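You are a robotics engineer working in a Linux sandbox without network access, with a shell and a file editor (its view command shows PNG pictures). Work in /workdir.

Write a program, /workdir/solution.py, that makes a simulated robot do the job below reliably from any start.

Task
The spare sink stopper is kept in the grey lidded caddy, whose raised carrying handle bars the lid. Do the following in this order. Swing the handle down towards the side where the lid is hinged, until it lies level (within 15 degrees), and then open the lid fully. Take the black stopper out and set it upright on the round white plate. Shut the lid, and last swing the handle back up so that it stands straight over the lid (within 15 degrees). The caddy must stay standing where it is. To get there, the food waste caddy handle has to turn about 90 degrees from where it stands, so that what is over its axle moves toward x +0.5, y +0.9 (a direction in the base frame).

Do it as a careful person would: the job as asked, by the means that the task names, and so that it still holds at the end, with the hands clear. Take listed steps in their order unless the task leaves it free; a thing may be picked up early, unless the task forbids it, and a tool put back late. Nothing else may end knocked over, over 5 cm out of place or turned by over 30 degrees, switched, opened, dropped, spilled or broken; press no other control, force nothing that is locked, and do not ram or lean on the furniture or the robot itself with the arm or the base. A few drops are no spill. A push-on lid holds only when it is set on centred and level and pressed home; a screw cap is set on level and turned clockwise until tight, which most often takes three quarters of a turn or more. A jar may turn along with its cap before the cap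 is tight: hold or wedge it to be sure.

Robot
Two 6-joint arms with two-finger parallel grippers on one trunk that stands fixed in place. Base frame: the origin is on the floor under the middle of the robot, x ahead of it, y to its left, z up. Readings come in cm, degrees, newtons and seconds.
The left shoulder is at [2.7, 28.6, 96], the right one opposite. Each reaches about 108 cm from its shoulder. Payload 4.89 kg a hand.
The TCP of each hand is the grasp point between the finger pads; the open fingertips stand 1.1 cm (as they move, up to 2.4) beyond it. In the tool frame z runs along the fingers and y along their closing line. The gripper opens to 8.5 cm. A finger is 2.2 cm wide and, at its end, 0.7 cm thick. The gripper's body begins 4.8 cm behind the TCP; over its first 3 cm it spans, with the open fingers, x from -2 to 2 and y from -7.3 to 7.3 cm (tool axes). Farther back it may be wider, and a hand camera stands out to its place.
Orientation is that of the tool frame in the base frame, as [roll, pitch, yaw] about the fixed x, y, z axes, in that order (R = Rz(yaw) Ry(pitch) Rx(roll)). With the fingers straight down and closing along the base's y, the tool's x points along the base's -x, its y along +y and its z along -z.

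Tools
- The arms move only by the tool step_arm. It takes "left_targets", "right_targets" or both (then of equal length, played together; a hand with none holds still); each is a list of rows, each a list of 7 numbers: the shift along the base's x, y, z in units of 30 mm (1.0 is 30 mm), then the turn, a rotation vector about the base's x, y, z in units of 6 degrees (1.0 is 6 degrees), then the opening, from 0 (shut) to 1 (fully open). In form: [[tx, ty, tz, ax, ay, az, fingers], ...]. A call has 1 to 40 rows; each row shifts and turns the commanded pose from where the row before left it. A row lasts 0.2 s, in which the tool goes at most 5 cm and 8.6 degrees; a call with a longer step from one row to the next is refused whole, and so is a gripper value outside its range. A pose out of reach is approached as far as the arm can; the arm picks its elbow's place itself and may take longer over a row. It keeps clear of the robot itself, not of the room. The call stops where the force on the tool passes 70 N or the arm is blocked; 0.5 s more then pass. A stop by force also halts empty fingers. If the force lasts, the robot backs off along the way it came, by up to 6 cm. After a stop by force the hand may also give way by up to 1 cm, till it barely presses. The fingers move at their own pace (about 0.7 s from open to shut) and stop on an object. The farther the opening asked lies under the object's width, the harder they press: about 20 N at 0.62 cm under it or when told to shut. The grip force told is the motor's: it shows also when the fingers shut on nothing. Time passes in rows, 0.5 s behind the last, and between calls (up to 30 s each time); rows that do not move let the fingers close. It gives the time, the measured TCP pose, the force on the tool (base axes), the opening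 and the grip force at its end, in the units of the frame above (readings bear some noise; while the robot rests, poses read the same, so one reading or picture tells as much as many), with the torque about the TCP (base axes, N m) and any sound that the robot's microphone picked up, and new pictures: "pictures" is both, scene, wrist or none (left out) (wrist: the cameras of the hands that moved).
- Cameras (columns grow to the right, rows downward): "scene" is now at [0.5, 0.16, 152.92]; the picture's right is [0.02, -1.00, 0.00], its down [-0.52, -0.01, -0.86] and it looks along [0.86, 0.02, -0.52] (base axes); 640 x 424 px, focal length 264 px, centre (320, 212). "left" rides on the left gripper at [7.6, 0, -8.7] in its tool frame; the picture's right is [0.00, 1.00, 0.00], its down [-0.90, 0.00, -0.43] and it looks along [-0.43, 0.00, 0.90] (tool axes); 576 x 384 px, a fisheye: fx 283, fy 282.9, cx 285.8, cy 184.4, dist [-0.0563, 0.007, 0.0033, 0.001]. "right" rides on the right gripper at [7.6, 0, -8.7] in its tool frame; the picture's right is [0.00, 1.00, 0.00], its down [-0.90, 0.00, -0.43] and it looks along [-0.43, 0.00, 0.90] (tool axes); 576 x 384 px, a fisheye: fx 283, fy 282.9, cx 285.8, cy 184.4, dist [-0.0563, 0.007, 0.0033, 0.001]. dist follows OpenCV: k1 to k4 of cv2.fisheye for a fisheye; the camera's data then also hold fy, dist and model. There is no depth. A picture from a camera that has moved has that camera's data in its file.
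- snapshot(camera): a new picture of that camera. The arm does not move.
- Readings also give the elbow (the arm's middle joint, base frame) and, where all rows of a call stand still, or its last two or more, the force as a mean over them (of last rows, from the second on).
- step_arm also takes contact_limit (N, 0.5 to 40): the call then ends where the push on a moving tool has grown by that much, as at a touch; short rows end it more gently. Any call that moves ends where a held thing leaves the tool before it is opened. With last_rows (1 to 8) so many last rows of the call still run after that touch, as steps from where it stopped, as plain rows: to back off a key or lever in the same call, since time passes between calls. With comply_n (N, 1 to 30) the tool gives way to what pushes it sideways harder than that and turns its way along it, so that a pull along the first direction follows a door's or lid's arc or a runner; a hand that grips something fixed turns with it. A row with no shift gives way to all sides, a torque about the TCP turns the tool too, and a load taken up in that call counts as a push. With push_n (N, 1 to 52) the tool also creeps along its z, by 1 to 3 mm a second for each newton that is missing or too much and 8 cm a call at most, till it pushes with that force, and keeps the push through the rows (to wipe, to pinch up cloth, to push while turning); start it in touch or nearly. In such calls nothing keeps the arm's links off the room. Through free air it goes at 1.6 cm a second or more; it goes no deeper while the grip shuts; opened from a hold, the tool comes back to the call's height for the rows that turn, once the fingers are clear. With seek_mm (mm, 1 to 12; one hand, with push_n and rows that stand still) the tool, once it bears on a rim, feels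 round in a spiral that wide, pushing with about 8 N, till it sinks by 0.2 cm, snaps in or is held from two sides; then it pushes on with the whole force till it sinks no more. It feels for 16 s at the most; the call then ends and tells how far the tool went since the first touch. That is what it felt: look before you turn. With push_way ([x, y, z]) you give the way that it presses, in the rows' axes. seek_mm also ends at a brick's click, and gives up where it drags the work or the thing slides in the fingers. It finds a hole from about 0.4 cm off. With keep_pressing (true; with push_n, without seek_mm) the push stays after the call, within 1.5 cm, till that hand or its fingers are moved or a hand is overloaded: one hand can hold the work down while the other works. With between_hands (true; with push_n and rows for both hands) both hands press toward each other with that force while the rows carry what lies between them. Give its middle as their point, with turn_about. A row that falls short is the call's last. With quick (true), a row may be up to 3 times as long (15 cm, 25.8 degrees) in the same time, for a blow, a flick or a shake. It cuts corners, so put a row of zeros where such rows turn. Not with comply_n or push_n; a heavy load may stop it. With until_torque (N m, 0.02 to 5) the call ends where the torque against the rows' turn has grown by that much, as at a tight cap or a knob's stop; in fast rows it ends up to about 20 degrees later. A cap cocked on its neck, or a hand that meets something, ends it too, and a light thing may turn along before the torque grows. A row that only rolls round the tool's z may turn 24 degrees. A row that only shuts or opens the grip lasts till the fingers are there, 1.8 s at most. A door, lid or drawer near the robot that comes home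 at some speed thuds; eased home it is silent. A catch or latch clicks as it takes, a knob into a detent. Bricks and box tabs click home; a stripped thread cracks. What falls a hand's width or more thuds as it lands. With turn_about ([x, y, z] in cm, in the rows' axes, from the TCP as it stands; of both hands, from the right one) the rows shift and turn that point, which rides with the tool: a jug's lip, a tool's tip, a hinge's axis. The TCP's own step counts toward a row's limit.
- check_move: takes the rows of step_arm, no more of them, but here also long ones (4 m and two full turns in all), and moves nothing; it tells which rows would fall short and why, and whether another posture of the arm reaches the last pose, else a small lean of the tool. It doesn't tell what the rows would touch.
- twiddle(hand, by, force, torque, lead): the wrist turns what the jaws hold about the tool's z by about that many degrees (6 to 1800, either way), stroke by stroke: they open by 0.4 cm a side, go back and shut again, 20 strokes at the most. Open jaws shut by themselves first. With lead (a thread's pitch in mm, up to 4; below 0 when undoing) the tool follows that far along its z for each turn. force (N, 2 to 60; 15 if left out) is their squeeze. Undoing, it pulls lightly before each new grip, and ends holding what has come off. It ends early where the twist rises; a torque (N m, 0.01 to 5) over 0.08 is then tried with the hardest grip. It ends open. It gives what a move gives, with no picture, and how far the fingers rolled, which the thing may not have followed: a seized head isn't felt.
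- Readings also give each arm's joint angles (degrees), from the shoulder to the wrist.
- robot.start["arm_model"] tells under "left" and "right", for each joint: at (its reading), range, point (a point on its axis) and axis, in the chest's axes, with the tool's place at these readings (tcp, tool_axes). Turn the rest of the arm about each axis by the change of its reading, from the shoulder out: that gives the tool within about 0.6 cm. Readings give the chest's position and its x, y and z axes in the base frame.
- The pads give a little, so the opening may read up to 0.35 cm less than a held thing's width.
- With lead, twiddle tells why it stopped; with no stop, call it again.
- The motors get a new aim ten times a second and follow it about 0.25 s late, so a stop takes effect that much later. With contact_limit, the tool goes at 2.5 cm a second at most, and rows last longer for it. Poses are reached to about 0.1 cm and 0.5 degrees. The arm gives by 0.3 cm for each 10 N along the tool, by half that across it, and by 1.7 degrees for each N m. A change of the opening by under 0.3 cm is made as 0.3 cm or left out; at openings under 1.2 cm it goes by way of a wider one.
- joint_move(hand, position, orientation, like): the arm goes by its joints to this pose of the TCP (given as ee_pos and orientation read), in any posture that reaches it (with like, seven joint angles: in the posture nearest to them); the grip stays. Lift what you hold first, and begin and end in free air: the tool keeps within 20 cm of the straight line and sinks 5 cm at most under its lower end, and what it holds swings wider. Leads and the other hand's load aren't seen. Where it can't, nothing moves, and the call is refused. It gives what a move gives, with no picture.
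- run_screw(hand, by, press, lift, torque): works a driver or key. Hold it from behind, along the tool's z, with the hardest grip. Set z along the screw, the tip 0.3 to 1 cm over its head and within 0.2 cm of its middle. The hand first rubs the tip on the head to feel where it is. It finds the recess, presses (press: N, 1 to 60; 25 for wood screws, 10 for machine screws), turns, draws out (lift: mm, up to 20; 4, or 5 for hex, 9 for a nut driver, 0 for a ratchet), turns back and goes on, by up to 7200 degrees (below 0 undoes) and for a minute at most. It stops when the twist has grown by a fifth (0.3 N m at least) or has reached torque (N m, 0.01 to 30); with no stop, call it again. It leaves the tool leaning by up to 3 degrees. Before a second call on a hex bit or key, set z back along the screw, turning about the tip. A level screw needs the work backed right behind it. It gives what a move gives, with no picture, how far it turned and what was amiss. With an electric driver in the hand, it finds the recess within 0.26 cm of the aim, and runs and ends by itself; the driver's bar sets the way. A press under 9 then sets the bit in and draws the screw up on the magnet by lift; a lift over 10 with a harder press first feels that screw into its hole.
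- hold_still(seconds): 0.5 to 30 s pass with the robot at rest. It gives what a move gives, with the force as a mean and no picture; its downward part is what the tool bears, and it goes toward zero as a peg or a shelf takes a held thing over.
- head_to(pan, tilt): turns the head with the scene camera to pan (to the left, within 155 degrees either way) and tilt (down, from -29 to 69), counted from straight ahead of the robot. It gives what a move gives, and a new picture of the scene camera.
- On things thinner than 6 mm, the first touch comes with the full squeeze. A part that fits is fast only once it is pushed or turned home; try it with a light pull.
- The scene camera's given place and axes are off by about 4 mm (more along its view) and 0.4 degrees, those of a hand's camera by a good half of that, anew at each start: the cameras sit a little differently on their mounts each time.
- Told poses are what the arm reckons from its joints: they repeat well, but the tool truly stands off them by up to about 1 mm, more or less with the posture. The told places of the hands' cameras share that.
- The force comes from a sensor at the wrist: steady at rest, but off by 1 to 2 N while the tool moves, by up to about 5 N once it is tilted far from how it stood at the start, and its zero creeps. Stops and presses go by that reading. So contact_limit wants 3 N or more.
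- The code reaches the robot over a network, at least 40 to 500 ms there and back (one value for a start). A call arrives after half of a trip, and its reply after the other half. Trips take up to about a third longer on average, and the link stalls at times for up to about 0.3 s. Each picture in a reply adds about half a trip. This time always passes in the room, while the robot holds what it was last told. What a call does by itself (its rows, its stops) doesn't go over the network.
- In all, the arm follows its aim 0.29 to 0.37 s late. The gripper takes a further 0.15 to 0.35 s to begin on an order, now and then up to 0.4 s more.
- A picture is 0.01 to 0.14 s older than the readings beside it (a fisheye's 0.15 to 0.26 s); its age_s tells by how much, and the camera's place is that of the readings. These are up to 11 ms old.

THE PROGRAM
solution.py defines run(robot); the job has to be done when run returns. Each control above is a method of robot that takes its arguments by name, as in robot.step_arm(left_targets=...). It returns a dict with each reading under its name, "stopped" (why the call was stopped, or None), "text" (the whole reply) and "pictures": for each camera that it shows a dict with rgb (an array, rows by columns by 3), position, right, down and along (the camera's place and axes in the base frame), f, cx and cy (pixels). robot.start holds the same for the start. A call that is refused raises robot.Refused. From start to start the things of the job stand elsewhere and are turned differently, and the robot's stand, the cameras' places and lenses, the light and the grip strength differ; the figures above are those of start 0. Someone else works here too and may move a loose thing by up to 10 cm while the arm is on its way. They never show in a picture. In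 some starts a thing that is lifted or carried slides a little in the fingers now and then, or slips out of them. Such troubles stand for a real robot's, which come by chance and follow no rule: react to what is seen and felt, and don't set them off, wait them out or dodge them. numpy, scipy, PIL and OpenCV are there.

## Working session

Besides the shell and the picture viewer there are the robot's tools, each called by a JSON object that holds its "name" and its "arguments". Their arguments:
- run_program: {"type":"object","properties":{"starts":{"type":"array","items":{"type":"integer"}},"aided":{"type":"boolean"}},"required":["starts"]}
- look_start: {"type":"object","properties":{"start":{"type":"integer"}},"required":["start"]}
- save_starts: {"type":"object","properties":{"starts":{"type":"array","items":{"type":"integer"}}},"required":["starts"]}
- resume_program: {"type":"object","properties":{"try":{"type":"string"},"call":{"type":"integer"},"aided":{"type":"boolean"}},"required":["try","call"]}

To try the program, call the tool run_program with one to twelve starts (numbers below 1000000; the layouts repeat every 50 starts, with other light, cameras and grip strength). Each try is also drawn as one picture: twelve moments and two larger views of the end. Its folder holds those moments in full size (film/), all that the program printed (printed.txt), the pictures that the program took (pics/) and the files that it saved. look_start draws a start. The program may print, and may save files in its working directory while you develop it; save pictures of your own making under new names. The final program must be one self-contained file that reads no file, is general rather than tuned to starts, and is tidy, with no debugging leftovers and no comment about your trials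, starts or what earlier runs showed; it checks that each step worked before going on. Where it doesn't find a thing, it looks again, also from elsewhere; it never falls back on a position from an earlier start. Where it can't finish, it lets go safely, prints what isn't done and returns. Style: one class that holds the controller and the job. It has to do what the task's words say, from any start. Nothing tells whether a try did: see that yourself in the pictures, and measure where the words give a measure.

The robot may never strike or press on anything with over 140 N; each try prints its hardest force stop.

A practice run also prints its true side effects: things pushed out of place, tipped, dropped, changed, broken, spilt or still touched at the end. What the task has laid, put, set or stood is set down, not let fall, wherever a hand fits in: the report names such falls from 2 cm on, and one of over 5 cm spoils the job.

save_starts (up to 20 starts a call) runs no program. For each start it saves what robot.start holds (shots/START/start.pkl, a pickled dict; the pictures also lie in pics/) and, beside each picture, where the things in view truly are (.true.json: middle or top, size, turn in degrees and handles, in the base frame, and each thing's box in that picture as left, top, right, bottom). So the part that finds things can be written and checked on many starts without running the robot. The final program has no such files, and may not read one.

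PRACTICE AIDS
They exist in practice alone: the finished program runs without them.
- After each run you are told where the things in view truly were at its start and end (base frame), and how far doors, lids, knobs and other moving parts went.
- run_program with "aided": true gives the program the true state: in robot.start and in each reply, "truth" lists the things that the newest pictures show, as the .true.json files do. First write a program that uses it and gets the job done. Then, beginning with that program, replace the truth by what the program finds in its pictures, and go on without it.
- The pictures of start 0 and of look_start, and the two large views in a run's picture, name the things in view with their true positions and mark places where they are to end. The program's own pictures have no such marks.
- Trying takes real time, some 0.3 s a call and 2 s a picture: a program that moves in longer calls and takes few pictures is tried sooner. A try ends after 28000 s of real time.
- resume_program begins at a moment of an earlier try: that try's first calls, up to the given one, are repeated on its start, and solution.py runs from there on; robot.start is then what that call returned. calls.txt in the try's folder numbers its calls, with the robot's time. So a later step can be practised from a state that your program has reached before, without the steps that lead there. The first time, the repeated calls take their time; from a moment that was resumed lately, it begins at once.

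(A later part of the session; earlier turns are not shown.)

View /workdir/runs/028_start47/film.png

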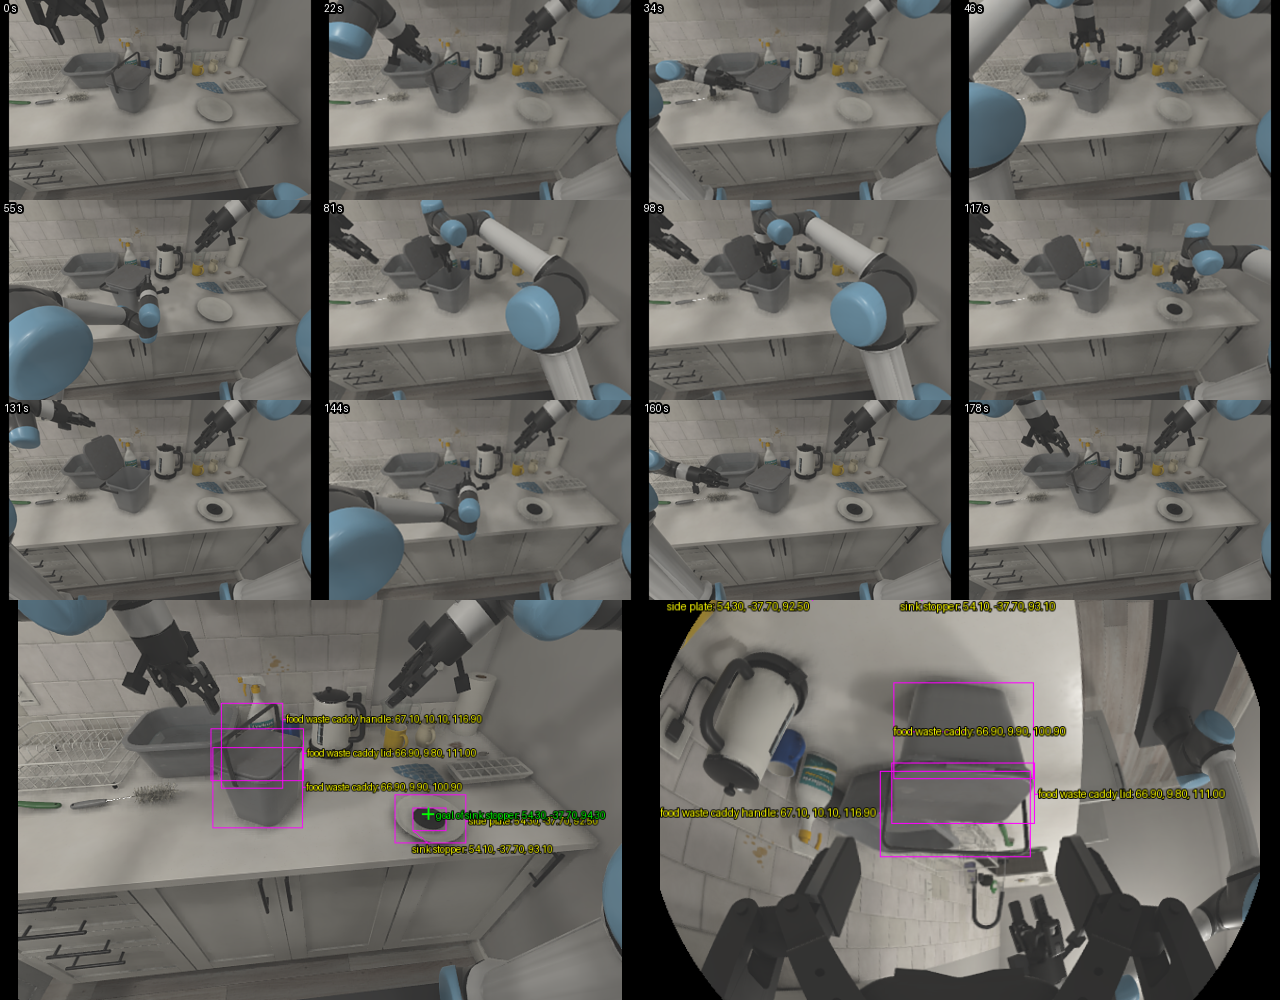

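```bash
cd /workdir; ls runs/028_start40 runs/028_start40/film; python - <<'E'
from PIL import Image, ImageDraw
import glob,json
ims=[]
for s in range(40,50):
    im=Image.open(f'runs/028_start{s}/film.png').convert('RGB').crop((120,660,520,980))
    ImageDraw.Draw(im).text((5,5),str(s),fill='white'); ims.append(im)
M=Image.new('RGB',(400*4,320*3))
for i,im in enumerate(ims): M.paste(im,(i%4*400,i//4*320))
M.save('v/ends.png')
E
cat runs/028_start4*/printed.txt | sort | uniq -c; cmp solution.py runs/028_start40/solution.py && echo same
```

```text
runs/028_start40:
calls.txt
film
film.png
pics
printed.txt
solution.py

runs/028_start40/film:
00_0s.png
01_22s.png
02_35s.png
03_48s.png
04_56s.png
05_83s.png
06_100s.png
07_120s.png
08_135s.png
09_149s.png
10_166s.png
11_185s.png
     10 Done: open the lid
     10 Done: set the stopper on the plate
     10 Done: shut the lid
     10 Done: swing the handle down
     10 Done: swing the handle up
same
```

View /workdir/v/ends.png

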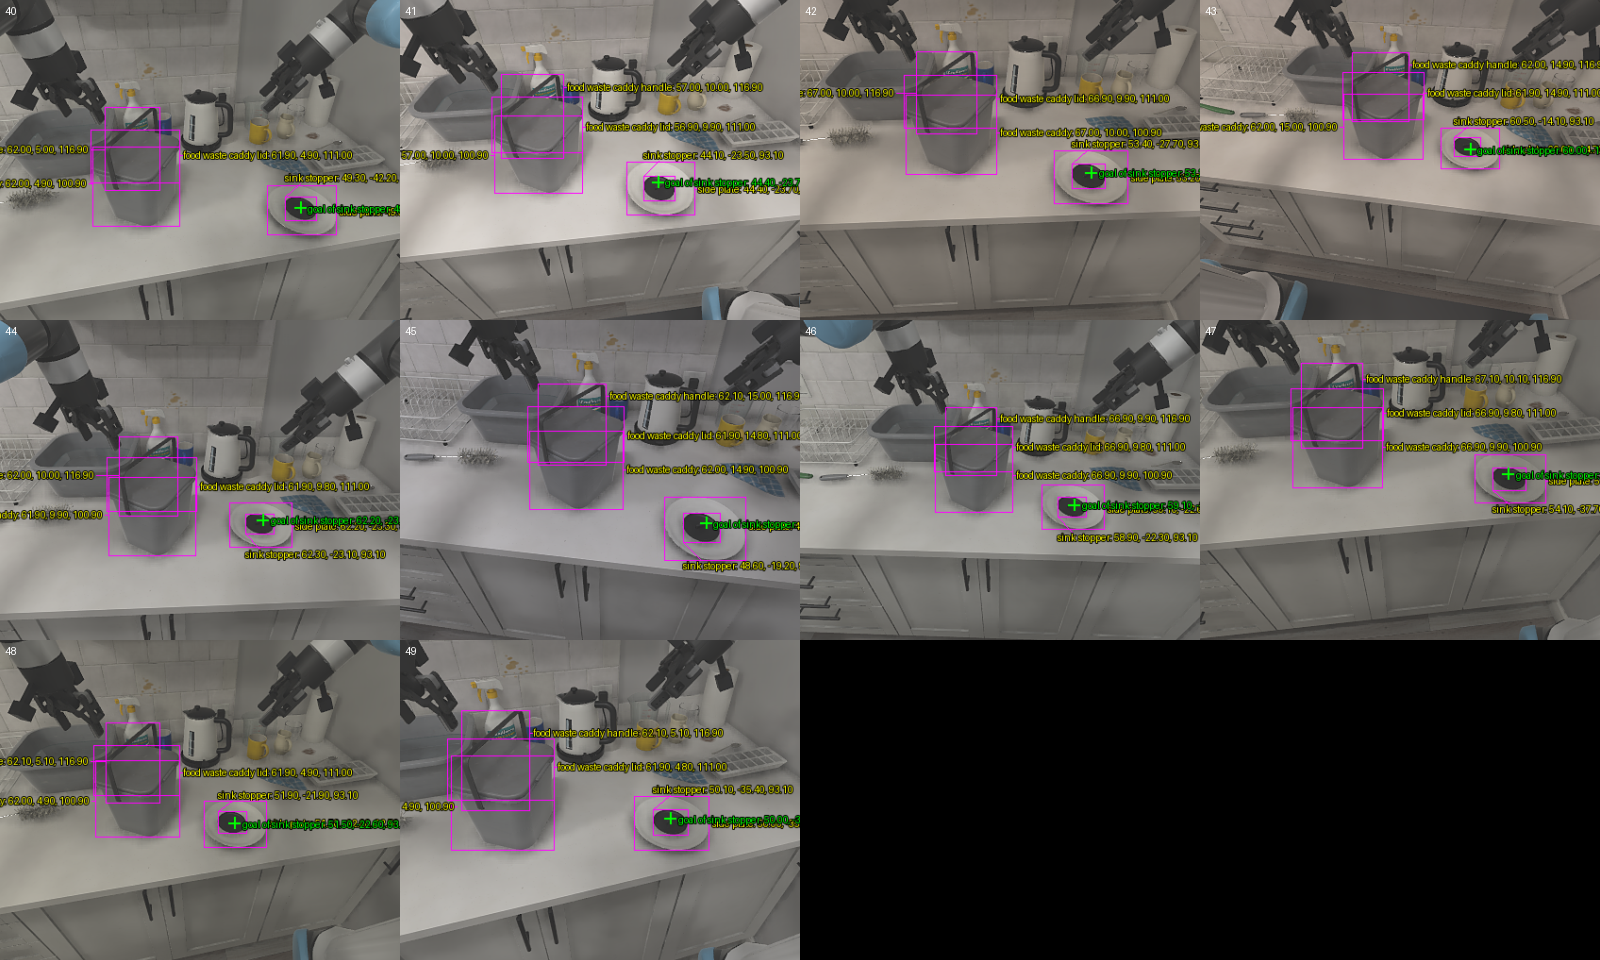

